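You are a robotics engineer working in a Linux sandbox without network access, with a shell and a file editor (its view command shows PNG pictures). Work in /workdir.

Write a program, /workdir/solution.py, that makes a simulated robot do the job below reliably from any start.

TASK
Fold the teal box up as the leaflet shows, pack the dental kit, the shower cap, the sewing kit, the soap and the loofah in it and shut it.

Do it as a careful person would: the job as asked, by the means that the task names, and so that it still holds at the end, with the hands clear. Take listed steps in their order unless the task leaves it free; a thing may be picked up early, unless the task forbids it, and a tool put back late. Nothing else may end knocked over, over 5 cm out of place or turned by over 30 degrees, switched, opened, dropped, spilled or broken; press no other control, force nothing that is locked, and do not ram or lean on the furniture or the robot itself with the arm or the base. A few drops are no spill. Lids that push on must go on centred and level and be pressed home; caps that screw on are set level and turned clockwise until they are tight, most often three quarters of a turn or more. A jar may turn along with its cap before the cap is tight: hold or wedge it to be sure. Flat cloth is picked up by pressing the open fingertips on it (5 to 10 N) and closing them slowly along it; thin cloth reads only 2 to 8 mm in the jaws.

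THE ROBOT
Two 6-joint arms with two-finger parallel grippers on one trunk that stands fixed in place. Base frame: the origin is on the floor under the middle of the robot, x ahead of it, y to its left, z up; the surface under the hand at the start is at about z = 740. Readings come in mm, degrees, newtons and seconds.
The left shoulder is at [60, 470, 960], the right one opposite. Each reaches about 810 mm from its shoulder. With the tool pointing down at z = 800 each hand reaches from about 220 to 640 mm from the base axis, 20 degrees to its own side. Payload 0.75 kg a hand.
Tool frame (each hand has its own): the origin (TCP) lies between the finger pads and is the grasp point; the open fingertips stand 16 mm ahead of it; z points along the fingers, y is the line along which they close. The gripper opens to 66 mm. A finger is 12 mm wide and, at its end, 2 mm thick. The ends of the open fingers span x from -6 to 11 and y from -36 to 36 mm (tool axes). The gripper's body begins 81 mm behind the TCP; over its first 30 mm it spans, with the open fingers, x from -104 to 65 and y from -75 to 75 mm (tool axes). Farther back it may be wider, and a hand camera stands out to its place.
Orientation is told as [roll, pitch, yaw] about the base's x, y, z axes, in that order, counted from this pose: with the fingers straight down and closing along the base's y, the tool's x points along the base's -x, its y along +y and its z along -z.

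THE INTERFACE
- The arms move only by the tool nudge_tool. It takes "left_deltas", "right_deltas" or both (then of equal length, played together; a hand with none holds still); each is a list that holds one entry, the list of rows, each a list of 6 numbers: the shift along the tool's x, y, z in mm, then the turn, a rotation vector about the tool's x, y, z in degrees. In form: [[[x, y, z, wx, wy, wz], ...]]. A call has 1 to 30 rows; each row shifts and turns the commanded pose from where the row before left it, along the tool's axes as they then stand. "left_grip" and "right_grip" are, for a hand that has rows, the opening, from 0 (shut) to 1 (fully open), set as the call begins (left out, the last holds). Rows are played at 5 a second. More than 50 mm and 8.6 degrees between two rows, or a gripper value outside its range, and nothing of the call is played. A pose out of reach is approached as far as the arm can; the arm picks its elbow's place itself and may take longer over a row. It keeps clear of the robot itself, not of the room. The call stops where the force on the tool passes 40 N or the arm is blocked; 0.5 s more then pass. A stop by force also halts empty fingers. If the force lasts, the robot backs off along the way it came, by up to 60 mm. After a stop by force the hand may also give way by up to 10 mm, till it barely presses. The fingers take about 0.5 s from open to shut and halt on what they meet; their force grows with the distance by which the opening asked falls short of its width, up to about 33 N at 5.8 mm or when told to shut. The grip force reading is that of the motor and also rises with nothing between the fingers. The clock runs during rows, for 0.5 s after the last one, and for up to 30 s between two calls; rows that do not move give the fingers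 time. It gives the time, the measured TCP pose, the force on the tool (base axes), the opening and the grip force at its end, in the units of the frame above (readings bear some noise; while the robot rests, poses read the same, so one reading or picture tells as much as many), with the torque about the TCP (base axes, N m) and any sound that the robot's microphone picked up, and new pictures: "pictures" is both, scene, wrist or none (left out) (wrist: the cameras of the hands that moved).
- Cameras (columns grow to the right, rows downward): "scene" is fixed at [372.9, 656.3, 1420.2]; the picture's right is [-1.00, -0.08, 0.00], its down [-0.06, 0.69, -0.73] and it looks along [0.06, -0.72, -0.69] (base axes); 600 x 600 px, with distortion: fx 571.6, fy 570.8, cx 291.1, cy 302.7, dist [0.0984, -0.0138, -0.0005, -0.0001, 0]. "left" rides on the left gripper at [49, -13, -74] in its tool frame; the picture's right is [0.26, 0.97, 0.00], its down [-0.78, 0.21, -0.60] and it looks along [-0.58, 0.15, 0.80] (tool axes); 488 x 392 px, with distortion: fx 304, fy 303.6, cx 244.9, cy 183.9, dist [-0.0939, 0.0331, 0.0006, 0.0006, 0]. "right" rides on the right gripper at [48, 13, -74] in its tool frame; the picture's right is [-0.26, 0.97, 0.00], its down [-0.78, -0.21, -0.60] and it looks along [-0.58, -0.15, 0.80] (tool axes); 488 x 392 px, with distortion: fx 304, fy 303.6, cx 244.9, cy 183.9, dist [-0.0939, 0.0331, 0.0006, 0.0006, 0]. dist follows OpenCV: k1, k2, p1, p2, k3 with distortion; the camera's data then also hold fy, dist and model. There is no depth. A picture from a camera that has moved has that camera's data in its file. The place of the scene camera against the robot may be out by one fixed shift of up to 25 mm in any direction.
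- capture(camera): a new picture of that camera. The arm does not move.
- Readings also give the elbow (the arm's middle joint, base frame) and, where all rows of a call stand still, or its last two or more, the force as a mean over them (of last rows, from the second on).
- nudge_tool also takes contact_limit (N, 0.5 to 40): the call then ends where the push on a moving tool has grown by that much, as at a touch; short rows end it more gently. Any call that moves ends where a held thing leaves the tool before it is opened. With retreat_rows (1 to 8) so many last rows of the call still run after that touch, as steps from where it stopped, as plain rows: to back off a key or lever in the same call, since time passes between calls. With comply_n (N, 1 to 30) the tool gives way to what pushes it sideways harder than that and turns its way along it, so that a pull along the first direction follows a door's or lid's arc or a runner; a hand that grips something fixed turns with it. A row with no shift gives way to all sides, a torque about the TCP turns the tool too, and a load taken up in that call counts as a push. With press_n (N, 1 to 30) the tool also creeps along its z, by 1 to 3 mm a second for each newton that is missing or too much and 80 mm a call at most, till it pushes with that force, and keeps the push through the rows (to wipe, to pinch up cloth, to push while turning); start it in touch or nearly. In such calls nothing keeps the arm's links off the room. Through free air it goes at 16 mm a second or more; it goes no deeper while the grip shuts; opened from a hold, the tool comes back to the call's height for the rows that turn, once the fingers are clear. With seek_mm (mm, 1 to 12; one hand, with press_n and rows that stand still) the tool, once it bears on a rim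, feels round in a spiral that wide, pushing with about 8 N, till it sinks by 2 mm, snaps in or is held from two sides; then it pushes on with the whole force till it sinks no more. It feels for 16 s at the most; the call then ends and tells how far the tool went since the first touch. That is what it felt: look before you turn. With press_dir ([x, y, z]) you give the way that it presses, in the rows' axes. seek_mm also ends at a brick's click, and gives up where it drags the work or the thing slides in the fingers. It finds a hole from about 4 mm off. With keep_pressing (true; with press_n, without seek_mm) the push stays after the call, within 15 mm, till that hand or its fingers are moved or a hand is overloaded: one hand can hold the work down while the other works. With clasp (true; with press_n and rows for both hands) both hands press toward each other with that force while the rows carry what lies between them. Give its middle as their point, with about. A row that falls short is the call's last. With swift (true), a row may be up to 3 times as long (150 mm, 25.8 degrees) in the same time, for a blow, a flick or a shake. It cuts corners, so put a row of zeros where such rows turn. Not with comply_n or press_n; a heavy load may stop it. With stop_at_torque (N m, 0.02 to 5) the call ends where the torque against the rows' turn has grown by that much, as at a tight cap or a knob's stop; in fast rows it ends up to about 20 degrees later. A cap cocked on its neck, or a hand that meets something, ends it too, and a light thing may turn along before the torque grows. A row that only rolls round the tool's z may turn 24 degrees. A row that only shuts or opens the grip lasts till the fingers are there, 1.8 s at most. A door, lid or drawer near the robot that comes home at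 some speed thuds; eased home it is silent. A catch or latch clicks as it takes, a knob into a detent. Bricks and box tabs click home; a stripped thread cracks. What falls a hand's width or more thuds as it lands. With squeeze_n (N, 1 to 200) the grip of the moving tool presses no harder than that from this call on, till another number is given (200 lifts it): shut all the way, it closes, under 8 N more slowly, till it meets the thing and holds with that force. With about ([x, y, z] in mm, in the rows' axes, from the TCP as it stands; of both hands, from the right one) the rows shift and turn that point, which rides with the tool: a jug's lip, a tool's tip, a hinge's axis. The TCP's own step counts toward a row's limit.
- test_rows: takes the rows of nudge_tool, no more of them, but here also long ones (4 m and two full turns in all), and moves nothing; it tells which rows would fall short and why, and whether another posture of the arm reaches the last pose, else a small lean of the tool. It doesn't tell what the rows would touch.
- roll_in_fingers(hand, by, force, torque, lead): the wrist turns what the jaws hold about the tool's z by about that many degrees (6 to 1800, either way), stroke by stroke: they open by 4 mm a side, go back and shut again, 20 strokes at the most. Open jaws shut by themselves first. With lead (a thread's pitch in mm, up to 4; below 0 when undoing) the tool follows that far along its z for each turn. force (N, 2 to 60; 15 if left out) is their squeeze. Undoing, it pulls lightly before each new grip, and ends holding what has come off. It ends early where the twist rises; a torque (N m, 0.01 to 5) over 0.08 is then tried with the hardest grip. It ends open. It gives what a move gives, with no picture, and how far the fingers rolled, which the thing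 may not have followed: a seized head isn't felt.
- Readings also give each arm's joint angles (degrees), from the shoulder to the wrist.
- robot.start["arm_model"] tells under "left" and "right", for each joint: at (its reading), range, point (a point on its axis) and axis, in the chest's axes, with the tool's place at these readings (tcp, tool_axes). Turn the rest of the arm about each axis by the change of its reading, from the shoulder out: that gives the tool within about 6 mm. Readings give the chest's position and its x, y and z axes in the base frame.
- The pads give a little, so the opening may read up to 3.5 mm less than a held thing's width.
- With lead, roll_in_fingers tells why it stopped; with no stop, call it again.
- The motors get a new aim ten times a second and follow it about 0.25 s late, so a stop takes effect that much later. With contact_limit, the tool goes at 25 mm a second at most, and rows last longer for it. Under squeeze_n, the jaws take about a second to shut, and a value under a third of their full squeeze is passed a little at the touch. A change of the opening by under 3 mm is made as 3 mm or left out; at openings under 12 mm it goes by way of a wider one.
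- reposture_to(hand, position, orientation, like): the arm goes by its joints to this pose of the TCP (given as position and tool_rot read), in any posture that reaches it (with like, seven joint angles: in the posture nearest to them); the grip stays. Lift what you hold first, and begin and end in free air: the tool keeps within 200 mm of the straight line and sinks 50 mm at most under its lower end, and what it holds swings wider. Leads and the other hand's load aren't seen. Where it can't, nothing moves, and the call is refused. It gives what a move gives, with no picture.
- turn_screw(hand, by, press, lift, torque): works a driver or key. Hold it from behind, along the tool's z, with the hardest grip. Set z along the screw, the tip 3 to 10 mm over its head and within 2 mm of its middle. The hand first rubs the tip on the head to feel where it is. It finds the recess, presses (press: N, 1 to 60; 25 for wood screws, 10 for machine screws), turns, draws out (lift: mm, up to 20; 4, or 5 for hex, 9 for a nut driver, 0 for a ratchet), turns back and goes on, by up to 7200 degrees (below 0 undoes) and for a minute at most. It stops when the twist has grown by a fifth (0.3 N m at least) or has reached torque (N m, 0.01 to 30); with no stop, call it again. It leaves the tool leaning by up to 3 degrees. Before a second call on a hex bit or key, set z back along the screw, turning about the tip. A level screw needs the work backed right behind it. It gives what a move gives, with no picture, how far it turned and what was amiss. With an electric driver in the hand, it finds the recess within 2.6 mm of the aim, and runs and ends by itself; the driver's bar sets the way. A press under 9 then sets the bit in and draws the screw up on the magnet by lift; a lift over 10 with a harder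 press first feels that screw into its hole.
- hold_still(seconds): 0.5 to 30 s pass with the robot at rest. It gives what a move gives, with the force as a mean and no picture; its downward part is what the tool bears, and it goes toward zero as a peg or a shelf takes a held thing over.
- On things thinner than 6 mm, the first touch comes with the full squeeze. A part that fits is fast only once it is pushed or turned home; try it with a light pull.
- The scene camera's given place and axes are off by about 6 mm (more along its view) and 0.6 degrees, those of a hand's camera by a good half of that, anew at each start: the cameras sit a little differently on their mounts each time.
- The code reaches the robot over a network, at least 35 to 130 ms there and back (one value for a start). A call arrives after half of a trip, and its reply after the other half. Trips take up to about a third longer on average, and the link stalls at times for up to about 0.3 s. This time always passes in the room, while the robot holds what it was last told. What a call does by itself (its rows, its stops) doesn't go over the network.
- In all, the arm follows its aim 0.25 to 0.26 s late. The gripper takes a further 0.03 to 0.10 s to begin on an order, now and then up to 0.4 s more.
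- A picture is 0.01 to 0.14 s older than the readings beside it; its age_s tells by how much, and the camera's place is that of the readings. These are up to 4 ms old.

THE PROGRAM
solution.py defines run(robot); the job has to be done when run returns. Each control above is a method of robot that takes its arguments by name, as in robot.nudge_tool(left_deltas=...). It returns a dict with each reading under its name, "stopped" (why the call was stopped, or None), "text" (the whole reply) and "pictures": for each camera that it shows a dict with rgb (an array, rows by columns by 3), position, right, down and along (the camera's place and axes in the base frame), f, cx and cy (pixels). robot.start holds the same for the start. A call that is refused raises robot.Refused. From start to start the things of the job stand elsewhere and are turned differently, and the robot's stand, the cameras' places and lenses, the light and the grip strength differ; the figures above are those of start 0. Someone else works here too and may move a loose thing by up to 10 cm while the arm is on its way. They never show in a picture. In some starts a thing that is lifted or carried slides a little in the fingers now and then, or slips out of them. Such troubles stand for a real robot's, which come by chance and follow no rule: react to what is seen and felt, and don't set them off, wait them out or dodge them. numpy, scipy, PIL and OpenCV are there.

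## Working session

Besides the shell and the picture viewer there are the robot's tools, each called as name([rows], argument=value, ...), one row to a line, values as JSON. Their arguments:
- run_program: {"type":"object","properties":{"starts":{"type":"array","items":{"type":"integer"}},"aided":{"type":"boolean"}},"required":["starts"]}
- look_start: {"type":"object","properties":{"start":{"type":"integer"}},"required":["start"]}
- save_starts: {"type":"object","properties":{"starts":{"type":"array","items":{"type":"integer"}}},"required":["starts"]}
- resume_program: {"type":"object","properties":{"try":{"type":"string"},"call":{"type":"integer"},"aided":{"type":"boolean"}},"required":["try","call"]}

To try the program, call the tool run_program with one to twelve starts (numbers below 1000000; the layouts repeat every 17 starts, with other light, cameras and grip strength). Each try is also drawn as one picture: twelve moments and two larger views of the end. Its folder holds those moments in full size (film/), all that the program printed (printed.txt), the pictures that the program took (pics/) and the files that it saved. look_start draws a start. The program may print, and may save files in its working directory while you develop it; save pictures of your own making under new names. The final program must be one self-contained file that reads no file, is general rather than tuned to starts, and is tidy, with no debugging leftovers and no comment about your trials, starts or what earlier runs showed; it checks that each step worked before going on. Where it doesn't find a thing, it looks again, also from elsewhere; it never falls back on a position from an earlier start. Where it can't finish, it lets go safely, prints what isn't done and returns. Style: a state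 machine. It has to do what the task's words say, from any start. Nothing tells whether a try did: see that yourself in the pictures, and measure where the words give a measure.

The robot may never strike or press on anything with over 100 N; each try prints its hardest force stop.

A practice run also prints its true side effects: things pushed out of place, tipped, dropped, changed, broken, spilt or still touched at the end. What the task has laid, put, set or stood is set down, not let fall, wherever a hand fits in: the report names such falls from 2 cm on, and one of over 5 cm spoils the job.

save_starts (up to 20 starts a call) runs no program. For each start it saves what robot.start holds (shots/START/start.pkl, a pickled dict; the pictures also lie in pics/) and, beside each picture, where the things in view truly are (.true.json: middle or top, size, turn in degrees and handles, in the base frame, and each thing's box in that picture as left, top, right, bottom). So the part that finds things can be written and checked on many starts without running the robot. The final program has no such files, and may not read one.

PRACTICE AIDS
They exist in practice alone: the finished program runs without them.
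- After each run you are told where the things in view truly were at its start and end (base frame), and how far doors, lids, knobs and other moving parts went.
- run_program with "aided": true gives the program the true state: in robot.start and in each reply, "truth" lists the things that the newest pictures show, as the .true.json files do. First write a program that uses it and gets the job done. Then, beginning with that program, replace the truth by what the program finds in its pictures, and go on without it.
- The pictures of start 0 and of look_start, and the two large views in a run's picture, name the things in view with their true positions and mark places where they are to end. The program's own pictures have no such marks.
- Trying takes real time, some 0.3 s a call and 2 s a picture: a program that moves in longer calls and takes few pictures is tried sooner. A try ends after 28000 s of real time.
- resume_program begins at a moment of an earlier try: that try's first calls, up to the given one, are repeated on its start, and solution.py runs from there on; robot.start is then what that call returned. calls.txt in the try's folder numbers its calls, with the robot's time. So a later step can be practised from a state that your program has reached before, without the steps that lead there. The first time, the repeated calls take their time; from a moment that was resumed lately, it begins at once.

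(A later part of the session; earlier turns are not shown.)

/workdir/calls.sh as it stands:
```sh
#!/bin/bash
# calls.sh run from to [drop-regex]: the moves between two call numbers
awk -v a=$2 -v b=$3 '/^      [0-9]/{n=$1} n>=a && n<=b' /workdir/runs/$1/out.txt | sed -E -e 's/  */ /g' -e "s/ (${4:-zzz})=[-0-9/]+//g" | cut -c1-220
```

```bash
cd /workdir && sed -n 421,790p src/p8*
```

```text
        if not name:
            hopeful = any(self.within_reach(name) > -np.inf or in_box(self.items[name], self.box, 12) for name in self.unpacked())
            return self.set_out if hopeful and self.tries['moving the box for packing'] < 8 else self.dislodge
        self.attempt('packing the ' + name, 10)
        self.seek(name)
        way = self.find_transfer(name)
        if way and self.pick(name, way):
            self.put(name, way)
            self.seek(name)
            if self.stowed(name):
                self.done.add(name)
        return self.choose

    def dislodge(self):
        """Pushes an item so that it, or one beside it, can be taken more easily; one that is in the box may stay as it is."""
        self.attempt('pushing an item')
        rating = max(map(self.within_reach, self.unpacked()))
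        for distance, name, swerve, side in itertools.product((35, 60, 85), self.unpacked(), (0, -20, 20), range(0, 360, 90)):
            shape, state = self.items[name]
            heading, blocks = state[3] + side + swerve, self.blocks(name)
            way = state + np.linspace(5, distance, 6)[:, None] * [cosd(heading), sind(heading), 0, 0, 0]
            swept = np.concatenate([apply(stand(s), outline_points(shape)) for s in way])
            then = copy.copy(self)
            then.items = {**self.items, name: Item(shape, way[-1])}
            push = (self.floor_at(way[-1, :3], name) == state[2] and self.room.inside(swept).min() > 10 and gap((swept, 0), blocks) > 0
                    and self.room.shove(shape, state, heading, distance, blocks, height=8))
            if push and max(map(then.within_reach, self.unpacked())) > rating + 3:
                self.slide_along(push, 0, 0)
                self.items = then.items
                self.seek(name)
                return self.choose
        inside = {name for name in self.unpacked() if in_box(self.items[name], self.box, 12)}
        if inside:
            self.done, self.excused = self.done | inside, self.excused | inside
            return self.choose
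        return self.fetch_board if self.board_waits in (None, {'shut'}) else self.put_board_back

    def inspect(self):
        """Looks whether all items are still in the box before it is shut."""
        views = self.tour(self.box[:3], self.blocks(), {}, peering=True) + self.hands.capture('scene')
        self.watch_box(views)
        astray = {name for name in ITEMS if self.watch_item(name, views, 120) and not self.stowed(name)}
        self.done = self.done - astray if astray else self.done | {'inspection'}
        return self.choose

    def next_item(self):
        """The long item if it can be packed; else, of those that need no new grip, the one with the fewest slots to choose from."""
        ways = {}
        for name in self.unpacked():
            way = self.find_transfer(name)
            if way and is_long(ITEMS[name]):
                return name
            if way:
                ways[name] = (not way.direct, self.ease(name, stand(self.box)[None])[0])
        return min(ways, key=ways.get, default=None)

    def within_reach(self, name):
        """The rating of the best grip on an item."""
        shape, state = self.items[name]
        return picks(self.room, shape, self.item_blocks(name), stand(state)).max()

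    def ease(self, name, places):
        spots = self.stopovers(name)
        return slot_share(self.room, self.items[name], self.item_blocks(name), spots[spots[:, 2, 3] > TABLE + 7][::3],
                          BOX.state(unplaced(self.box), tilt=0), places)

    def find_transfer(self, name):
        item, others = self.items[name], self.item_blocks(name)
        reserved = [(stand(self.box) @ shift(*LONG_SLOTS[0]), np.array([75., 24, 60]))
                    for other in self.unpacked() if other != name and is_long(ITEMS[other])]
        goals, costs = berths(item, self.box, others + reserved, bool(reserved))
        if self.piling or not len(goals):
            goals, costs = map(np.concatenate, zip((goals, costs), piles(item, self.box, others, reserved)))
        return transfer(self.room, item, BOX.blocks(self.box, ['base']) + others, goals,
                        varied(costs, self.tries['packing the ' + name] // 3), self.stopovers(name))

    def pick(self, name, way):
        """Lifts an item; tells whether it was still where it had been seen."""
        hands, hand, arm = self.hands, way.hand, self.hands.arm[way.hand]
        shape, state = self.items[name]
        wide = min(OPEN, way.width + PICK_PLAY)
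        self.approach({hand: shift(z=60) @ stand(state) @ way.grip}, {hand: wide}, (way.goal @ way.grip)[None])
        if not self.watch_item(name, hands.capture(hand), 120) or norm((self.items[name].state - state)[[0, 1, 3]]) > 10:
            self.tries['doubting the ' + name] += 1
            if self.tries['doubting the ' + name] % 2:
                return False
            self.items[name] = Item(shape, state)
        pose = stand(self.items[name].state) @ way.grip
        hands.go(hand, shift(z=28) @ pose, mm=9)
        arm.trim()
        hands.go(hand, pose, mm=8)
        if arm.error()[2] > 6:
            raise Failed('a finger stands on the ' + name)
        hands.stay(hand, 6, grip=0, squeeze_n=ITEM_SQUEEZE)
        if not -13 < arm.width - way.width < 5:
            raise Failed('the ' + name + ' is not between the jaws')
        arm.opening = way.width
        points = apply(inv(way.grip), outline_points(shape)[::2])
        hands.cargo[hand] = np.c_[points, np.full(len(points), 10)]
        hands.go(hand, shift(z=45) @ pose, mm=12)
        return True

    def put(self, name, way):
        """Carries the held item to its goal or, failing that, back to where it was, and sets it down."""
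        hands, hand = self.hands, way.hand
        shape, state = self.items[name]
        for goal in (way.goal, way.goal, stand(state)):
            pose = goal @ way.grip
            with contextlib.suppress(Blocked):
                if any(hands.cross({hand: shift(z=70) @ pose}, self.blocks(name), {}, wanted) for wanted in LEEWAYS):
                    if goal is not way.goal or not way.direct or self.check_box(hands.capture(hand, 'scene')):
                        break
            if not hands.laden(hand):
                break
        else:
            raise Failed('no free way for the ' + name)
        if not hands.laden(hand):
            self.items[name] = Item(shape, np.r_[hands.arm[hand].pose()[:2, 3], TABLE, state[3:]])
            raise Failed('the ' + name + ' has slipped out')
        self.items[name] = Item(shape, np.r_[goal[:3, 3], atand(goal[1, 0], goal[0, 0]), 0])
        hands.go(hand, shift(z=28) @ pose, mm=9)
        hands.arm[hand].trim()
        hands.go(hand, shift(z=-1) @ pose, mm=6)
        hands.stay(hand, 3, grip=way.width + PUT_PLAY)
        hands.cargo[hand] = np.zeros((0, 4))
        hands.go(hand, shift(z=20) @ pose, shift(z=75) @ pose, mm=15)

    def seek(self, name):
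        """Looks for an item where it was last, then from other places and ever farther round."""
        been, views = {}, []
        for radius in (120, 200, 400, 600):
            last = self.items[name].state[:3]
            target = last if radius < 300 else (last + self.box[:3]) / 2
            views = views[-3:-1] + self.tour(target, self.blocks(), been, peering=True) + self.hands.capture('scene')
            if BOX.bears(self.box, last):
                self.watch_box(views)
            elif not self.check_box(views):
                self.look_at_box()
            if self.watch_item(name, views, radius):
                return self.refresh_room()
        raise Hidden('the ' + name + ' is not to be seen')

    def stopovers(self, name):
        """Free places for an item on the table and on the board."""
        outline = outline_points(self.items[name].shape)
        table = places_of(grid(range(240, 600, 35), range(-400, 500, 35), range(0, 180, 30)))
        table = table[(gap((apply(table, outline), 0), self.blocks(name) + [DECK]) > 25) & (self.room.inside(apply(table, outline)).min(1) > 5)]
        board = places_of(grid(range(-60, 61, 20), range(-90, 91, 30), range(0, 180, 30)))
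        board = stand(self.board) @ shift(z=BOARD.thick - TABLE) @ board[(abs(apply(board, outline)[..., :2]) < BOARD.size[:2] / 2 + 8).all((1, 2))]
        return np.r_[table, board[gap((apply(board, outline), 0), self.item_blocks(name) + BOX.blocks(self.box)) > 12]]

    def finish(self):
        self.hands.travel({h: self.hands.rest(h, self.blocks()) for h in HANDS}, self.blocks())
        print('The box is folded, packed and shut.')

    def recover(self, trouble):
        """Gets the hands clear after a failure, and looks again."""
        print('Trouble:', trouble)
        self.tries['recovering'] += 1
        for hand in sorted(HANDS, key=lambda h: -self.hands.arm[h].pose()[2, 3]):
            self.withdraw(hand)
        if isinstance(trouble, Hopeless) or self.tries['recovering'] > 30:
            left = [name for name in sum(STAGES, []) + list(ITEMS) + ['shut'] if name not in self.done]
            print('Not done:', ', '.join(left + ['putting the board back'] * (self.board_waits is not None)))
            return None
        return self.uncover if isinstance(trouble, Hidden) else self.review if self.room else self.survey

    def uncover(self):
        """Takes the box well away from its place, since it may hide an item."""
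        self.attempt('finding an item', 3)
        chart = Chart(self.room, self.box)
        self.bring_box(chart, sorted(self.room.roomy([self.box], chart)[0], key=lambda k: abs(chart.far[k] - 200)), 0)
        for name in self.unpacked():
            self.seek(name)
        return self.choose

    def review(self):
        self.look_at_box(rivals=rockings(self.box))
        if self.board_waits is not None or self.unpacked():
            self.look_at_board(self.board[:2])
        return self.choose

    # -------------------------------------------------------------- handiwork

    def approach(self, goals, grips, work):
        """Takes hands to their goals; a hand without one gets out of the way of the other's work."""
        for hand, other in OTHER.items():
            if other not in goals:
                poses = np.r_[work, [goals[hand]]]
                if apart(arm_balls(hand, poses), arm_balls(other, self.hands.arm[other].aim)).min() < 90:
                    goals = {**goals, other: self.hands.rest(other, self.blocks())}
        self.hands.travel(goals, self.blocks(), {h: grips[h] for h in grips if h in goals})

    def hold_down(self, hand, pose, press, tolerance):
        """Sets the shut fingers down, anew if they land too far to the box's front or back, and presses."""
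        hands, arm = self.hands, self.hands.arm[hand]
        hands.go(hand, shift(z=9) @ pose, mm=8)
        arm.trim()
        hands.go(hand, pose, mm=8)
        for _ in range(4):
            if abs(arm.error() @ stand(self.box)[:3, 1]) > tolerance:
                arm.bias[:2] -= .7 * arm.error()[:2]
                hands.go(hand, shift(z=24) @ pose, pose, mm=8)
        hands.stay(hand, 3, load=(0, 0, -press, *MID))

    def perform(self, hand, stroke, place, press):
        """Plays a stroke while the other hand presses and pushes back; gives the angle that it gauged."""
        hands, other = self.hands, OTHER[hand]
        arm, frame, flip = hands.arm[hand], place @ stroke.frame, rot('z', stroke.flip)
        hold, goal, bias, reached = hands.arm[other].aim, arm.aim, arm.bias.copy(), None
        share, clicks = .45 if slippery(hold) else self.step.share, hands.clicks
        for m in stroke.moves:
            force, point = frame[:3, :3] @ m.force, apply(flip, m.point)
            goals = [frame @ M @ flip for M in m.poses] or [goal]
            goal = goals[-1]
            for _ in range(4):
                if press:
                    press = max(press - max(hands.arm[other].force - 29, 0), 4)
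                try:
                    if press and not hands.arm[other].load[2]:
                        hands.go(other, hold, least=2, load=(0, 0, -press, *MID))
                    path = [arm.aim]
                    for M in goals:
                        path += line(path[-1], M, m.mm, 8 if m.mm > 20 else 4, m.rows)
                    paths, loads = {hand: path[1:]}, {hand: (*force, *point)}
                    if press:
                        paths[other], loads[other] = [hold] * len(paths[hand]), (*-share * force[:2], -press, *MID)
                    if goals:
                        hands.move(paths, loads, {hand: m.grip}, squeeze_n=CARD_SQUEEZE if m.grip == 0 else None)
                    if m.duty != 'click' or hands.clicks > clicks:
                        break
                except Blocked as stop:
                    if 'left the tool' in str(stop) or other + ' hand' in str(stop):
                        goals, press = [goal], press and press - 4 * ('force' in str(stop))
                    elif m.force[2] < -8 or 'reach' in str(stop) and norm((arm.pose() - goal)[:3, 3]) < 12:
                        goals = []
                    else:
                        raise
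            u, _, w = apply(inv(frame) @ arm.pose(), point)
            off = (apply(arm.pose(), point) - apply(goal, point)) @ frame[:3, :3]
            if m.duty == 'feel':
                if abs(off[2]) > 6:
                    raise Failed('the table is not where it should be')
                frame = frame @ shift(z=off[2])
            elif m.duty == 'aim':
                arm.trim()
                bias = arm.bias.copy()
            elif m.duty == 'edge' and off[0] < -4:
                raise Failed('the finger has missed the edge')
            elif m.duty in ('squeeze', 'sunk') and (off[0] > 12 or hands.arm[other].error()[2] < -8):
                self.tries[SLIPPED] += 1
                raise Failed(SLIPPED)
            elif m.duty == 'squeeze':
                arm.trim()
            elif m.duty == 'sunk' and off[2] > 8:
                raise Failed('the flap stands on the wall')
            elif m.duty == 'stay low':
                arm.bias[2] -= np.clip(off[2] - .5, 0, 5)
            elif m.duty == 'rise':
                arm.bias = bias
            elif m.duty in GRIPPED and not .8 < arm.width < GRIPPED[m.duty]:
                raise Failed('the card is not between the jaws')
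            elif m.duty == 'gauge':
                reached = atand(w - 1.5, u) % 360 + 2
            elif m.duty == 'release':
                self.let_go(other)
                press = 0
        return reached

    def let_go(self, hand):
        """Lifts a hand that presses on something."""
        arm = self.hands.arm[hand]
        if apply(arm.aim, MID)[2] < TABLE + WALL_TOP + 15:
            self.hands.stay(hand, 2, load=NO_LOAD)
            backs = shift(z=np.array([-45, -32, -20, -8]) * (apply(arm.aim, MID)[2] > TABLE + WALL_TOP - 15))
            paths = shift(z=np.array([8, 65])) @ arm.aim @ backs[:, None]
            path = paths[np.argmax(np.minimum(reach(hand, paths, arm.offsets).min(1), ENOUGH))]
            self.hands.go(hand, shift(z=8) @ arm.aim, *path, mm=20, least=0)

    def withdraw(self, hand, top=0):
        """Sets down what a hand holds, opens it a little and lifts it clear, also of work that reaches up to this top."""
        arm = self.hands.arm[hand]
        if self.hands.laden(hand):
            height = apply(arm.pose(), self.hands.cargo[hand][:, :3])[:, 2].min() - TABLE - 12
            with contextlib.suppress(Blocked):
                self.hands.go(hand, shift(z=-height) @ arm.pose(), mm=6, contact_limit=20)
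        with contextlib.suppress(Blocked):
            self.hands.go(hand, arm.pose(), least=3, load=NO_LOAD, grip=min(OPEN, arm.width + 14))
        self.hands.cargo[hand] = np.zeros((0, 4))
        try:
            rise = max(TABLE + max(top, 95) + 35 - arm.aim[2, 3], 20)
            ways = grid((0, -.4, .4), (0, -.4, .4), (1, .6))[:, None] * np.linspace(0, rise, 6)[1:, None]
            paths = shift(*np.moveaxis(ways, -1, 0)) @ arm.aim
            room = self.hands.room(hand, paths, [], self.hands.arm[OTHER[hand]].pose(), 0).min(1)
            self.hands.go(hand, paths[np.argmax(np.minimum(room, 4)), -1], mm=15)
            self.hands.settle(hand)
        except Blocked as stop:
            print('The', hand, 'hand is held up:', stop)

    def pinch_along(self, hand, path, states):
        """Pinches a wall of the box at the first pose, takes it along the others through these states and lets go."""
        hands = self.hands
        self.approach({hand: path[0] @ shift(z=-55)}, {hand: 36}, path)
        if not self.check_box(hands.capture(hand, 'scene')):
            raise Failed('the box has moved')
        hands.go(hand, path[0], mm=12)
        hands.stay(hand, 3, grip=0, squeeze_n=CARD_SQUEEZE)
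        if not .8 < hands.arm[hand].width < 12:
            raise Failed('the wall is not between the jaws')
        try:
            hands.go(hand, *shift(z=2) @ path[1:], path[-1], mm=20, deg=5)
        finally:
            state = states[np.argmin([norm(untwist(inv(M) @ hands.arm[hand].pose())) for M in path])]
            self.place_box(min(rockings(state), key=lambda form: abs(form[4] - state[4])))
        hands.stay(hand, 2, grip=30)
        hands.go(hand, path[-1] @ shift(z=-60))

    def set_down(self, hand, pose, press):
        hands, arm = self.hands, self.hands.arm[hand]
        hands.go(hand, shift(z=30) @ pose, mm=9)
        arm.trim()
        hands.go(hand, pose, mm=7)
        hands.stay(hand, 3, load=(0, 0, -press, *MID))
        if arm.error()[2] > 5 + 4 * slippery(pose):
            self.room.missteps += 1
            raise Failed('the fingers stand on something')

    def slide_along(self, paths, press, push, most=15):
        """Sets shut fingers down, takes them along their paths with these forces and makes up for so much lag at the most.

        Two hands clasp what lies between them.
        """
        def play(rows, push, **pace):
            hands.lead({h: shift(*11 * inward[h][rows].T) @ paths[h][rows] for h in paths},
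                       {h: (*(push * way + CLASP * inward[h][rows[-1]])[:2], -press, *MID) for h in paths}, **pace)

        hands, arms = self.hands, [self.hands.arm[h] for h in paths]
        tips = {h: apply(path, [MID])[:, 0] * [1, 1, 0] for h, path in paths.items()}
        middle = np.mean([*tips.values()], 0)
        way, inward = unit(middle[-1] - middle[0]), {h: unit(middle - tips[h]) for h in paths}
        self.approach({h: shift(z=55) @ path[0] for h, path in paths.items()}, dict.fromkeys(paths, 0), np.concatenate([*paths.values()]))
        for h, path in paths.items():
            self.set_down(h, path[0], press)
        for _ in range(3):
            k = np.argmin(norm(middle[:-1] - np.mean([apply(arm.aim, MID) for arm in arms], 0)))
            with contextlib.suppress(Blocked):
                if len(arms) == 2:
                    play([k], 0, least=10)
                play([k + 1], push, mm=6)
                play(range(k + 1, len(middle)), push)
                lag = np.mean([arm.error() for arm in arms], 0)
                for arm in arms:
                    arm.bias[:2] -= np.clip(lag if len(arms) == 2 else min(lag @ way, 0) * way, -most, most)[:2]
                play([-1], push, least=3)
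                break
        for arm in arms:
            arm.bias = np.zeros(3)
        hands.lead({h: [shift(*-9 * inward[h][-1]) @ hands.arm[h].pose()] for h in paths}, dict.fromkeys(paths, (0, 0, -press, *MID)), least=4)
        for h in paths:
            self.let_go(h)


def run(robot):
    Job(robot).run()
```

```bash
cd /workdir && cat fc.sh; cat devjob.py; cat fronts.py; ./fc.sh 098_start120 0 400 2>&1 | tail -50; ls runs | tail -5
```

```text
#!/bin/bash
./calls.sh $1 $2 $3 'R|L|rfe|lfe|rbe|lbe' | sed -E 's/ g66 [LR].* g0//' | cut -c1-150
"""Development wrapper round the job: logs truth against estimates, saves and resumes."""
import sys, time, pickle, json, os, traceback
import prog, rec
from prog import *
Room.missteps = 0
CFG = json.load(open('/workdir/cfg.json'))
NAMES = {'front': 'front wall', 'top': 'wall top', 'inner': 'inner wall', 'back': 'back wall', 'right': 'right side', 'left': 'left side'}
def short(n): return ''.join(w[0] for w in n.split('_')) if '_' in n else n[:2] if n != 'left' and n != 'right' else n[0].upper()
def tname(n, truth):
    k = NAMES.get(n, n.replace('_', ' '))
    return k if k in truth else next((t for t in truth if t.endswith(k.split()[-1]) and t.startswith(k.split()[0]) or t == 'lid ' + k), k)
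class Stop(Exception): pass
class Dev(Job):
    def __init__(s, r):
        s.r = r; s.troubles = 0
        if r.start.get('time', 1) > 0:
            d = min((pickle.load(open('/workdir/runs/%s.pkl' % f, 'rb')) for f in CFG['resume']), key=lambda d: sum(norm(np.subtract(t['centre'], d['truth'].get(n, t)['centre'])) for n, t in r.now.items() if 'centre' in t)); r.calls = d.pop('calls'); r.truth = d.pop('truth'); s.__dict__.update(d)
            s.hands.robot = r; s.state = getattr(s, CFG.get('state', 'choose')); s.tries = Counter()
            s.items = {n: Item(ITEMS[n], st) for n, st in s.items.items()}
            exec(CFG.get('patch', ''))
        else: super().__init__(r)
        move = s.hands.move
        def logged(paths, loads={}, grips={}, **o):
            if CFG.get('split') and s.r.calls in CFG['split'] and not o.get('inner'):
                begin = {h: s.hands.arm[h].load.copy() for h in paths}; n = len(next(iter(paths.values())))
                for i in range(n):
                    r = move({h: p[i:i + 1] for h, p in paths.items()}, {h: begin[h] + (np.array(loads[h]) - begin[h]) * (i + 1) / n for h in paths}, grips, pictures='wrist' if i < 3 else None, **o); s.show(paths)
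                return r
            try: return move(paths, loads, grips, **o)
            except Blocked as b: print('      STOP', b); raise
            finally: s.show(paths)
        s.hands.move = logged
    def angles(s, now=True):
        T = s.r.now if now else s.r.truth
        return ' '.join('%s=%.0f' % (short(n), T[tname(n, T)]['now']) for n in BOX.names[1:] if abs(T.get(tname(n, T), {}).get('now', 0)) > 1.5)
    def show(s, paths):
        F = stand(s.box) if s.box is not None else np.eye(4); out = []
        if getattr(s, 'frame', None) is not None: F = F @ s.frame
        for h in paths:
            a = s.hands.arm[h]; R = s.hands.readings
            out.append('%s%s e%s F%s g%.0f' % (h[0].upper(), np.round(apply(inv(F) @ a.pose(), MID)).astype(int), np.round(a.error() @ F[:3, :3]).astype(int), np.round(np.array(R[h + '_wrist_force']) @ F[:3, :3]).astype(int), a.width))
        b = s.r.now.get('teal box'); heard = [l for l in s.hands.readings['text'].split('\n') if 'heard' in l]
        print('     ', s.r.calls, ' '.join(' '.join(out).split()).replace('[ ', '['), b and '%d,%d,%d/%d/%d' % (*b['centre'], b['yaw'], b['tilt']), s.angles(), *heard)
    def watch_box(s, views, rivals=()):
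        s.r.seen.append((s.r.calls, len(views), s.box.copy(), list(rivals), 'look')); old = s.box; ok = super().watch_box(views, rivals); d = norm((s.box - old)[[0, 1, 3]] * [1, 1, 3]); b = s.r.truth.get('teal box'); T = s.r.truth
        if b: print('   see', s.r.calls, 'box', s.box[[0, 1, 3, 4]], 'err', s.box[:2] - b['centre'][:2], '%.1f' % wrap(s.box[3] - b['yaw']), 'tilt', b['tilt'], 'moved %.0f' % d,
                    ' '.join('%s=%.0f/%.0f' % (short(n), s.box[BOX.index(n)], t) for n in BOX.names[1:] for t in [T.get(tname(n, T), {}).get('now', 0)] if max(abs(t), abs(s.box[BOX.index(n)])) > 2.5))
        if not ok: print('BOX NOT SEEN')
        return ok
    def check_box(s, views):
        s.r.seen.append((s.r.calls, len(views), s.box.copy(), [], 'check')); ok = super().check_box(views)
        if not ok: print('the box seems moved')
        return ok
    def watch_item(s, name, views, radius):
        ok = super().watch_item(name, views, radius); t = s.r.truth.get(name); st = s.items[name].state
        print('   see', s.r.calls, name, ok, st[:4], t and ('err', st[:2] - t['centre'][:2], round((st[3] - t['yaw'] + 90) % 180 - 90, 1), t['centre'][2], t['tilt']))
        return ok
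    def look_at_board(s, expected):
        super().look_at_board(expected); t = s.r.truth.get('sundries board')
        print('   see', s.r.calls, 'board', s.board[:4], t and ('err', s.board[:2] - t['centre'][:2], round((s.board[3] - t['yaw'] + 90) % 180 - 90, 1)))
    def perform(s, hand, stroke, place, press):
        s.frame = stroke.frame
        try: return super().perform(hand, stroke, place, press)
        finally: s.frame = None
    def save(s):
        d = {k: v for k, v in s.__dict__.items() if k not in ('r', 'state', 'step', 'plan', 'troubles')}
        h = s.hands; keep = h.robot, h.__dict__.pop('move'), h.views, h.readings; h.robot, h.views, h.readings = None, [], dict(h.readings, pictures={})
        d.update(calls=s.r.calls, truth=s.r.truth, items={n: i.state for n, i in s.items.items()})
        pickle.dump(d, open('job%d.pkl' % s.r.calls, 'wb')); h.robot, h.move, h.views, h.readings = keep
    def run(s):
        t0 = time.time()
        while s.state:
            n = s.state.__name__
            if n in ('choose', 'pack'): s.save()
            if n not in ('choose', 'prepare'):
                p = s.plan if n == 'fold' else None
                print('==', s.r.calls, 't%.0f' % s.hands.readings['time'], 'real%.0f' % (time.time() - t0), n, *((s.step.name, p.hand, 'margin %.0f' % p.margin) if p else ()))
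            if set(CFG.get('until', ['never'])) <= s.done or time.time() - t0 > CFG.get('real', 1e9): break
            try: s.state = s.state()
            except Failed as trouble:
                s.troubles += 1; s.state = s.recover(trouble)
            if s.troubles > CFG.get('troubles', 99) or max(v for k, v in [*s.tries.items(), ('fold', 0)] if 'fold' in k) > CFG.get('folds', 99): break
        print('== end', s.r.calls, 't%.0f' % s.hands.readings['time'], 'real%.0f' % (time.time() - t0), sorted(s.done))
def run(robot):
    r = rec.Rec(robot); out = sys.stdout; sys.stdout = open('out.txt', 'w', buffering=1)
    try: Dev(r).run()
    except Exception: traceback.print_exc(file=sys.stdout)
    finally: r.dump(); sys.stdout = out
import sys, glob, re
for d in sorted(sum((glob.glob('runs/%s*' % a) for a in sys.argv[1:]), [])):
    try: T = open(d + '/out.txt').read()
    except OSError: continue
    for part in T.split('\n== ')[1:]:
        head = part.split('\n')[0].split()
        if head[3:5] == ['fold', 'front']:
            h = head[5][0].upper()
            L = [l for l in part.split('\n') if re.match(r'      \d', l) and 'L[' in l and 'R[' in l][:-1]
            A = ['/'.join((re.findall(k + r'=(-?\d+)', l) or ['0'])[0] for k in ('fr', 'to', 'in')) for l in L]
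            E = [re.findall(h + r'\[[^]]*\] e(\[[^]]*\])', l)[0] for l in L]
            print(d[5:], head[0], h, head[7], *A[-10:-7], *E[-9:-7], '|', A[-6], A[-3], A[-1], *[l[:40] for l in part.split('\n') if l.startswith('front')])
== 235 t449 real2 fold front right margin 27
 237 L[-2 57 35] e[-2 2 -1] F[1 0 3] g0 R[3 -177 47] e[-3 -2 -3] F[0 1 3] g66 327,36,742/-23/0
 241 L[-1 58 15] e[-1 3 0] F[-5 1 3] g0 327,36,742/-23/0
 242 L[-1 53 6] e[-1 -2 0] F[-5 2 4] g0 327,36,742/-23/0
 243 L[-1 54 4] e[-1 -1 -2] F[-3 2 26] g0 327,36,741/-23/0
 245 R[88 11 47] e[0 -2 -2] F[2 -1 2] 327,36,741/-23/0
 246 R[84 13 17] e[0 0 0] F[4 0 3] 327,36,741/-23/0
 247 R[84 12 5] e[1 0 0] F[8 -1 8] 327,36,741/-23/0
 248 R[84 12 4] e[1 0 0] F[6 -1 14] 327,36,741/-23/0
 249 R[83 11 4] e[6 -1 0] F[14 -1 12] 327,36,741/-23/0
 250 R[76 11 5] e[1 -1 0] F[17 -1 12] 327,36,741/-23/0
 251 R[76 12 5] e[1 -1 0] F[9 0 11] 327,36,741/-23/0
 252 R[76 13 5] e[1 -1 -1] F[17 -3 12] 327,36,741/-23/0 fr=2
 253 R[74 2 6] e[0 0 -1] F[16 -3 3] 327,36,741/-23/0 fr=2
 254 R[74 2 8] e[1 -1 -2] F[-1 2 -6] 327,36,741/-23/0 fr=3
 255 R[74 2 12] e[1 -1 -2] F[-2 1 -6] 327,36,741/-23/0 fr=4 to=2
 256 R[74 3 15] e[1 0 -2] F[-2 1 -6] 327,36,741/-23/0 fr=4 to=2 in=2
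 257 R[73 2 20] e[1 -1 -1] F[7 0 -6] 327,36,741/-23/0 fr=6 to=4 in=3
 258 R[72 2 23] e[1 0 -2] F[7 -1 -6] 327,36,741/-23/0 fr=6 to=5 in=5
 259 R[71 2 27] e[1 0 -2] F[8 -1 -6] 327,36,741/-23/0 fr=8 to=6 in=6
 260 R[69 2 31] e[1 -1 -1] F[17 -2 3] 327,36,741/-23/0 fr=8 to=9 in=8
 261 R[69 2 32] e[3 -1 -4] F[17 -3 -3] 327,36,741/-23/0 fr=8 to=9 in=8
 262 R[56 2 44] e[-8 0 4] F[6 -3 1] 327,36,741/-23/0
 263 R[31 -1 42] e[-6 -1 1] F[8 -1 1] 327,36,741/-23/0
 264 R[-4 6 31] e[-3 -1 -1] F[-10 2 -4] 327,36,741/-23/0
 265 R[-2 6 30] e[-1 -1 -2] F[-5 1 -4] 327,36,741/-23/0
 266 R[40 8 21] e[3 0 -2] F[-6 2 -5] 327,36,741/-23/0
 267 R[22 9 20] e[-5 0 3] F[4 -1 3] 327,36,741/-23/0
 268 R[13 11 38] e[-8 2 8] F[0 0 -5] 327,36,741/-23/0
 269 R[-10 9 66] e[-6 1 4] F[5 0 1] 327,36,741/-23/0
 270 R[34 8 35] e[1 0 0] F[6 -1 2] 327,36,741/-23/0
 271 R[38 11 115] e[0 3 -1] F[-2 0 -5] 327,36,741/-23/0
 272 L[1 51 6] e[1 -4 0] F[-6 1 3] g0 327,35,742/-23/0
 273 L[1 52 69] e[1 -3 -1] F[0 1 -4] g0 327,35,742/-23/0
 274 L[-110 47 154] e[-5 -2 -1] F[7 -3 -3] g66 R[-73 -101 218] e[-1 0 -1] F[1 4 -3] g66 327,35,742/-23/0
 see 278 box [329.5 34.2 -23.2 0. ] err [ 2.5 -0.8] -0.2 tilt 0 moved 1
== end 278 t504 real72 ['left', 'left_back_ear', 'left_front_ear', 'right', 'right_back_ear', 'right_front_ear']
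097_start125
097_start126
097_start134
097_start144
098_start120
```

```bash
cd /workdir && cat src/p4*
```

```text
# ------------------------------------------------------------------ moving

MID = (0, 0, TIP)
NO_LOAD = (0, 0, 0, *MID)
LEEWAYS = (22, 13, 6)


class Arm:
    """Turns wanted true tool poses and pushes into commands for soft joints with friction."""
    FRICTION = np.array([.17, .71, .48, .2, .23, .19])
    SAG = np.array([0, -.16, -.07, -.3, -.5, 0])
    STIFFNESS = np.radians([90, 255, 250, 45, 70, 20]) * 1000

    def __init__(self, name, reading):
        self.name = name
        self.offsets = np.zeros(6)
        self.opening = OPEN
        self.read(reading)
        self.restart()
        self.command = self.setpoint(self.aim, self.load)

    def read(self, reading):
        turn = Rotation.from_euler('xyz', reading[self.name + '_tool_rot'], degrees=True).as_matrix()
        self.reported = rigid(reading[self.name + '_position'], turn) @ DOWN
        self.q = ik(self.name, self.reported)
        self.width = reading[self.name + '_gripper_width']
        self.force = np.linalg.norm(reading[self.name + '_wrist_force'])

    def restart(self):
        """After a stop the robot goes on from where it is, and makes up for most of its sag."""
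        self.command, self.sure = fk(self.name, self.q + .62 * self.give(self.q, np.array(NO_LOAD))), False
        self.aim = self.pose()
        self.bias = np.zeros(3)
        self.way = np.zeros(6)
        self.load = np.array(NO_LOAD, float)
        self.last = self.q.copy()

    def fall_short(self, before, asked, mm):
        """A call ends with the first row that a hand cannot reach, so many mm short of it."""
        back = untwist(inv(asked) @ before)
        self.command, self.sure = asked @ twist(back * mm / max(norm(back[:3]), mm, 1)), False
        self.aim = self.pose()

    def pose(self):
        return fk(self.name, self.q + self.offsets)

    def error(self):
        return self.pose()[:3, 3] - self.aim[:3, 3]

    def trim(self):
        """Makes up for the error that the tool has in free air."""
        self.bias = self.bias - np.clip(self.error(), -6, 6)

    def give(self, q, load):
        """How far the joints yield to the arm's weight and to a load (force, point in the tool frame) that it pushes with."""
        waist, elbow, fore, wrist, tool = links(self.name, q)
        points = np.array([F[:3, 3] for F in (waist, waist, elbow, fore, fore, fore)])
        axes = np.array([F[:3, k] for F, k in ((waist, 2), (waist, 1), (waist, 1), (fore, 2), (fore, 1), (tool, 2))])
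        masses = ((points[0] + points[2]) / 2, .8, 2), ((points[2] + points[3]) / 2, .7, 3), (points[3] + tool[:3, :3] @ [-6, 0, 80], .8, 6)
        weight = sum(kg * np.cross(at - points, [0, 0, -9.81e-3]) * (np.arange(6) < n)[:, None] for at, kg, n in masses)
        return np.cross(axes, apply(tool, load[3:]) - points) @ load[:3] / self.STIFFNESS + self.SAG * (weight * axes).sum(1)

    def setpoint(self, M, load):
        """The command that brings the tool to M while it pushes with a load."""
        q = ik(self.name, shift(*self.bias) @ M)
        give = self.give(q, load)
        q -= self.offsets
        moved = abs(q - self.last) > .06
        self.way = np.where(moved, np.sign(q - self.last), self.way)
        self.last = np.where(moved, q, self.last)
        return fk(self.name, q + give + self.FRICTION * self.way)

    def commands(self, path, load):
        """Commands along a path, over which the load changes evenly to the given one."""
        begin = self.load
        self.load = begin if load is None else np.array(load, float)
        out = [self.command]
        for i, M in enumerate(path):
            out += line(out[-1], self.setpoint(M, begin + (self.load - begin) * (i + 1) / len(path)), 49, 8.5)
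        self.aim = path[-1]
        return out[1:]


def route(hand, A, B, room, wanted):
    """Rows from A to B that keep room(poses) at the wanted mm, or at what the ends have; None if there are none."""
    rng, n = np.random.default_rng(0), np.arange(600)[:, None]
    wild, inclined = rng.uniform(.3, 1.3, n.shape) * (n >= 5), n >= 200
    lifts = rng.normal(size=(2, len(n), 3)) * [70, 70, 0] * inclined + np.resize([0, 40, 90, 150, 220], n.shape) * [0, 0, 1]
    up, down = (ik(hand, shift(*lift.T[..., None] * np.linspace(0, 1, 7)) @ M) for lift, M in zip(lifts, (A, B)))
    t = np.linspace(0, 1, 25)[:, None]
    swerves = rng.normal(size=(len(n), 1, 6)) * [16, 12, 12, 20, 15, 30] * wild[:, None] * np.sin(np.pi * t)
    tries = np.concatenate([up[:, :-1], (1 - t) * up[:, -1:] + t * down[:, -1:] + swerves, down[:, -2::-1]], 1)
    poses = fk(hand, tries)
    turn = np.degrees(np.arccos(np.clip((np.einsum('...ij,...ij', poses[:, 1:, :3, :3], poses[:, :-1, :3, :3]) - 1) / 2, -1, 1)))
    rows = np.cumsum(np.c_[np.zeros(len(tries)), np.maximum(norm(np.diff(poses[..., :3, 3], axis=1)) / 42, turn / 7.6) + 1e-6], 1)
    first, last = room(np.array([A, B]))
    need = np.minimum(wanted, np.minimum(first + 3 * rows, last + 3 * (rows[:, -1:] - rows)) - 2)
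    for batch in np.split(np.lexsort([rows[:, -1], inclined[:, 0]]), [2, 12, *range(50, len(n), 50)]):
        for k in batch[(room(poses[batch]) >= need[batch]).all(1)][:1]:
            at = np.linspace(0, rows[k, -1], int(rows[k, -1]) + 2)[1:]
            return list(fk(hand, np.column_stack([np.interp(at, rows[k], q) for q in tries[k].T])))


class Hands:
    """Both arms, with the cameras."""

    def __init__(self, robot):
        self.robot = robot
        self.arm = {h: Arm(h, robot.start) for h in HANDS}
        self.cargo = {h: np.zeros((0, 4)) for h in HANDS}
        self.clicks = 0
        self.take(robot.start)
        self.mount = {v.camera: v.mount for v in self.views if v.camera in HANDS}

    def take(self, reply):
        self.clicks += reply['text'].count('click')
        if 'left_position' in reply:
            self.readings = reply
            for arm in self.arm.values():
                arm.read(reply)
        self.views = [View(c, p, self.arm.get(c)) for c, p in (reply.get('pictures') or {}).items()]
        return reply

    def capture(self, *cameras):
        views = []
        for camera in cameras:
            self.take(self.robot.capture(camera=camera))
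            views += self.views
        return views

    def laden(self, hand):
        return len(self.cargo[hand]) > 0 and self.arm[hand].width > 10

    def settle(self, hand):
        """Rows are relative, and stops change the robot's command; in free air a move by the joints sets it anew."""
        arm = self.arm[hand]
        if arm.sure and norm(arm.error()) < 5:
            return
        turn = Rotation.from_matrix((arm.command @ DOWN)[:3, :3]).as_euler('xyz', degrees=True)
        with contextlib.suppress(self.robot.Refused):
            self.take(self.robot.reposture_to(hand=hand, position=arm.command[:3, 3].tolist(), orientation=turn.tolist(),
                                              like=self.readings[hand + '_joint angles']))
            arm.sure = True

    def move(self, paths, loads={}, grips={}, **options):
        """Plays a path for each given hand; raises Blocked where the robot stops."""
        commands = {h: self.arm[h].commands(path, loads.get(h)) for h, path in paths.items()}
        n = max(map(len, commands.values()))
        for i in range(0, n, 30):
            args = {k: v for k, v in options.items() if v is not None}
            played = {h: [self.arm[h].command] + (c + c[-1:] * (n - len(c)))[i:i + 30] for h, c in commands.items()}
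            for h, c in played.items():
                arm = self.arm[h]
                args[h + '_deltas'] = [[untwist(inv(A) @ B).tolist() for A, B in zip(c, c[1:])]]
                arm.command = c[-1]
                if grips.get(h) is not None:
                    args[h + '_grip'] = grips[h] / OPEN
                    arm.opening = grips[h]
            reply = self.take(self.robot.nudge_tool(**args))
            if reply['stopped']:
                for arm in self.arm.values():
                    arm.restart()
                raise Blocked(reply['stopped'])
            short = re.search(r'(\w+) hand out of reach.*?row (\d+)(?:.*?short by ([\d.]+))?', reply['text'])
            if short:
                for h, c in played.items():
                    self.arm[h].fall_short(*c[:int(short[2]) + 1][-2:], float(short[3] or 0) * (h == short[1]))
                raise Blocked('out of reach')
        return reply

    def go(self, hand, *goals, mm=25., deg=6., least=1, load=None, grip=None, **options):
        """Takes one hand through some poses in straight lines."""
        path = [self.arm[hand].aim]
        for goal in goals:
            path += line(path[-1], goal, mm, deg, least)
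        return self.move({hand: path[1:]}, {hand: load}, {hand: grip}, **options)

    def lead(self, goals, loads, mm=10., least=1):
        """Takes hands in step through as many poses each."""
        poses = {h: np.array([self.arm[h].aim, *goals[h]]) for h in goals}
        counts = np.maximum(np.max([norm(np.diff(P[:, :3, 3], axis=0)) for P in poses.values()], 0) // mm + 1, least).astype(int)
        self.move({h: [M for A, B, n in zip(P, P[1:], counts) for M in line(A, B, mm, 90, n)] for h, P in poses.items()}, loads)

    def stay(self, hand, rows, **options):
        return self.go(hand, self.arm[hand].aim, least=rows, **options)

    def room(self, hand, poses, blocks, other=None, opening=OPEN):
        """How far (mm) a hand at these poses keeps from its limits, the blocks and the other arm."""
        balls = arm_balls(hand, poses, np.r_[hand_balls(opening), self.cargo[hand]])
        room = np.minimum(reach(hand, poses, self.arm[hand].offsets) + 8, gap(balls, blocks + [TABLE_TOP]))
        if other is not None:
            room = np.minimum(room, apart(arm_balls(hand, poses), arm_balls(OTHER[hand], other)) - 6)
        return room

    def rest(self, hand, blocks):
        """A pose on the hand's own side, out of the other's way."""
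        x, y, z, spin = grid((270, 330, 400), (260, 340, 420, 500), (930, 1000), range(0, 360, 30)).T
        poses = shift(x, y * np.sign(SHOULDER[hand][1]), z) @ rot('z', spin) @ DOWN
        return poses[np.argmax(np.minimum(self.room(hand, poses, blocks), 40) + y / 30 - self.effort(hand, poses) / 4)]

    def travel(self, goals, blocks, grips={}):
        """Takes one hand or both through free air to their goals, by way of their rests if need be."""
        if self.cross(goals, blocks, grips):
            return
        for h in goals:
            self.cross({h: self.rest(h, blocks)}, blocks, {})
        if not any(self.cross(goals, blocks, grips, wanted) for wanted in LEEWAYS):
            raise Failed('no free way for the ' + ' and '.join(goals) + ' hand')

    def cross(self, goals, blocks, grips, wanted=LEEWAYS[0]):
        """Moves the hands together if they can, else in turn; tells whether there was a way."""
        now = {h: self.arm[h].aim for h in HANDS}
        opening = {h: max(self.arm[h].opening, grips.get(h, 0)) for h in HANDS}

        def way(h, other):
            if other is None or apart(arm_balls(h, goals[h]), arm_balls(OTHER[h], other)) > 8:
                return route(h, now[h], goals[h], lambda poses: self.room(h, poses, blocks, other, opening[h]), wanted)

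        def plans():
            if len(goals) == 2:
                paths = {h: way(h, None) for h in HANDS}
                if all(paths.values()):
                    n = max(map(len, paths.values()))
                    balls = [arm_balls(h, np.array(p + p[-1:] * (n - len(p)))) for h, p in paths.items()]
                    room = apart(*balls)
                    if room.min() >= min(35, room[0] - 1, room[-1] - 1):
                        yield [paths]
                for h, g in OTHER.items():
                    yield [{h: way(h, now[g])}, {g: way(g, goals[h])}]
            else:
                yield [{h: way(h, now[OTHER[h]]) for h in goals}]

        for plan in plans():
            if all(all(paths.values()) for paths in plan):
                for h in goals:
                    self.arm[h].bias = np.zeros(3)
                for paths in plan:
                    self.move({h: p + p[-1:] for h, p in paths.items()}, dict.fromkeys(paths, NO_LOAD), grips)
                    for h in paths:
                        self.settle(h)
                return True
        return False

    def outlooks(self, hand, target, distances):
        """Tool poses from which the hand's camera looks down at a point."""
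        heading, lean, spin, distance = grid(range(0, 360, 45), (8, 25, 42), range(0, 360, 30), distances).T
        M = rot('z', heading) @ rot('y', lean) @ rot('z', spin) @ DOWN
        camera = M @ self.mount[hand]
        M[:, :3, 3] = target - camera[:, :3, 3] - distance[:, None] * camera[:, :3, 2]
        return M[camera[:, 2, 2] < -.55]

    def effort(self, hand, poses):
        """About how many rows it takes to get to these poses."""
        arm = self.arm[hand]
        return (abs(ik(hand, poses) - ik(hand, arm.aim)) / [5, 5, 6, 9, 8, 8]).max(-1)
```

```bash
cd /workdir && python3 fronts.py 089 091 092 094 097 | cut -c1-170
```

```text
089_start70 259 R 23 10/11/10 0/76/14 0/131/12 [-8 -1 2] [-10 -5 -2] | 0/70/3 62/70/3 27/70/3
089_start71 240 L 25 12/12/11 0/67/14 0/131/10 [-2 3 0] [-7 0 -6] | 0/69/0 65/69/0 29/69/0
089_start73 283 L 28 10/10/9 0/83/13 0/131/11 [-13 -1 0] [-10 1 -1] | 0/70/2 67/70/2 30/70/2
089_start74 230 L 28 13/11/10 0/73/13 0/126/10 [-7 -1 2] [-9 1 1] | 0/67/0 64/70/0 29/67/0
089_start76 236 L 28 14/10/9 0/70/13 3/122/10 [-8 0 0] [-9 0 0] | 2/64/0 59/65/0 26/65/0
089_start77 247 L 28 11/10/9 0/80/13 0/126/11 [-11 -2 1] [-9 -1 1] | 0/67/2 61/69/2 27/68/2
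089_start78 273 L 28 12/10/9 0/65/14 0/126/10 [1 -1 0] [-9 -2 1] | 0/67/0 62/68/0 28/68/0
089_start80 274 L 28 12/12/11 0/73/13 0/124/10 [-9 -2 4] [-10 1 3] | 0/66/0 50/86/0 22/66/0
091_start79 218 L 28 12/10/9 0/72/15 2/127/12 [-5 2 0] [-9 0 -2] | 0/68/3 60/69/3 27/68/3
091_start81 242 R 28 2/0/0 12/11/10 0/83/13 [4 2 0] [-15 -2 3] | 0/135/9 10/74/2 27/72/2
091_start82 246 L 28 12/10/9 2/84/12 0/129/10 [-15 -1 1] [-11 1 0] | 0/69/0 68/70/0 31/70/0
091_start84 237 L 28 12/11/10 0/65/15 0/128/12 [0 -1 2] [-9 -1 -1] | 0/68/3 61/70/3 28/68/3
091_start87 263 R 18 10/11/10 2/79/12 0/134/10 [-10 -4 0] [-9 -7 -4] | 0/71/0 57/72/0 26/72/0
091_start93 250 R 28 12/10/9 0/72/15 0/130/12 [-7 1 4] [-12 -4 0] | 0/70/3 63/71/3 28/70/3
091_start94 287 L 28 12/10/9 0/56/15 0/129/10 [8 3 1] [-11 -1 0] | 0/69/0 59/70/0 26/70/0
091_start97 277 L 28 12/10/9 0/70/15 0/123/12 [-7 -3 3] [-11 -1 2] | 0/65/3 60/66/3 26/66/3
092_start104 252 R 24 11/11/10 0/73/14 0/128/12 [-7 -2 2] [-10 -6 -1] | 0/68/3 51/69/3 22/68/3
092_start108 252 L 28 11/10/9 0/75/15 0/129/12 [-8 -1 3] [-12 2 1] | 0/69/3 66/70/3 30/70/3
092_start110 278 L 20 4/2/0 14/11/10 0/67/14 [-1 -2 2] [-4 -2 1] | 0/119/9 17/63/0 27/63/0
092_start111 297 L 28 13/11/10 0/78/13 3/126/10 [-12 0 1] [-10 2 0] | 0/68/0 63/69/0 28/68/0
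092_start114 262 L 28 13/11/10 0/71/14 2/123/11 [-7 -2 3] [-9 0 1] | 0/65/2 65/66/2 29/65/2
092_start127 243 L 22 12/11/10 0/63/14 0/125/10 [-1 2 1] [-5 -1 -4] | 0/66/0 65/67/0 29/66/0
092_start128 269 L 28 13/10/9 0/65/14 3/129/10 [0 -3 3] [-14 -4 1] | 0/69/0 60/74/0 26/69/0
092_start131 261 L 28 11/10/9 0/61/15 0/129/10 [4 1 1] [-9 -1 -2] | 0/69/0 61/69/0 27/69/0
094_start122 227 R 28 9/13/12 0/74/13 0/128/10 [-6 0 2] [-7 -4 -2] | 0/67/0 65/68/0 30/68/0
094_start124 292 R 28 11/10/10 0/82/13 0/131/11 [-13 -1 2] [-11 -3 -1] | 0/70/2 62/73/2 28/70/2
094_start124 325 R 28 28/70/2 28/76/2 23/121/4 [-23 -10 -1] [-1 -3 6] | 20/70/2 70/70/2 32/70/2
094_start129 274 L 28 13/11/10 0/74/13 0/125/10 [-8 1 1] [-8 0 0] | 0/67/0 64/68/0 29/68/0
094_start130 221 L 26 12/10/9 0/57/15 0/125/12 [5 1 2] [-9 -2 -1] | 0/67/3 61/68/3 27/67/3
094_start132 244 R 28 12/10/9 0/77/13 0/130/10 [-9 -1 3] [-12 -5 -1] | 0/70/0 57/74/0 25/70/0
094_start133 245 L 28 12/11/10 0/83/13 4/130/10 [-15 -1 1] [-12 0 0] | 0/69/0 61/74/0 27/70/0
094_start135 232 L 28 13/11/10 0/75/13 2/126/10 [-8 -1 1] [-8 1 0] | 0/68/0 67/68/0 30/68/0
094_start145 255 R 25 11/9/8 0/81/14 0/135/11 [-12 -1 2] [-12 -4 -4] | 0/72/2 55/77/2 24/73/2
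097_start119 229 L 20 13/11/10 0/67/15 0/119/12 [-5 -3 0] [-7 -1 1] | 0/63/3 60/65/3 27/64/3
097_start120 235 R 27 0/0/0 0/0/0 0/0/0 [-5 -2 1] [-3 -1 0] | 0/0/0 0/0/0 0/0/0
097_start120 269 R 28 0/0/0 0/0/0 0/0/0 [-5 -2 1] [-3 -1 -1] | 0/0/0 0/0/0 0/0/0
097_start120 303 R 28 0/0/0 0/0/0 0/0/0 [-6 -1 0] [-4 -1 -1] | 0/0/0 0/0/0 0/0/0
097_start120 336 R 28 0/0/0 0/0/0 0/0/0 [-7 -3 1] [-5 -2 -1] | 0/0/0 0/0/0 0/0/0
097_start120 371 R 28 0/0/0 0/0/0 0/0/0 [-4 -1 2] [-3 0 -1] | 0/0/0 0/0/0 0/0/0
097_start120 404 R 28 0/0/0 0/0/0 0/0/0 [-5 -1 2] [-4 0 -1] | 0/0/0 0/0/0 0/0/0
097_start121 252 R 27 11/11/10 0/76/14 0/130/12 [-9 0 4] [-11 -4 -1] | 0/70/3 59/72/3 26/70/3
097_start123 195 R 28 12/14/13 0/67/14 0/119/10 [-3 0 4] [-4 0 2] | 0/63/0 52/81/0 23/63/0
097_start125 255 L 28 12/11/10 0/73/13 0/126/10 [-8 -2 3] [-11 1 2] | 0/67/0 67/72/0 31/68/0
097_start126 204 L 28 14/12/10 0/70/14 0/121/11 [-6 -4 4] [-8 -2 4] | 0/65/0 54/81/0 24/65/0
097_start134 207 R 28 9/14/13 0/70/14 0/122/10 [-4 1 4] [-4 -1 2] | 0/64/0 62/69/0 28/65/0
097_start144 257 R 28 11/11/10 0/78/14 0/131/11 [-10 -3 1] [-11 -5 -2] | 0/70/2 67/71/2 30/70/2
```

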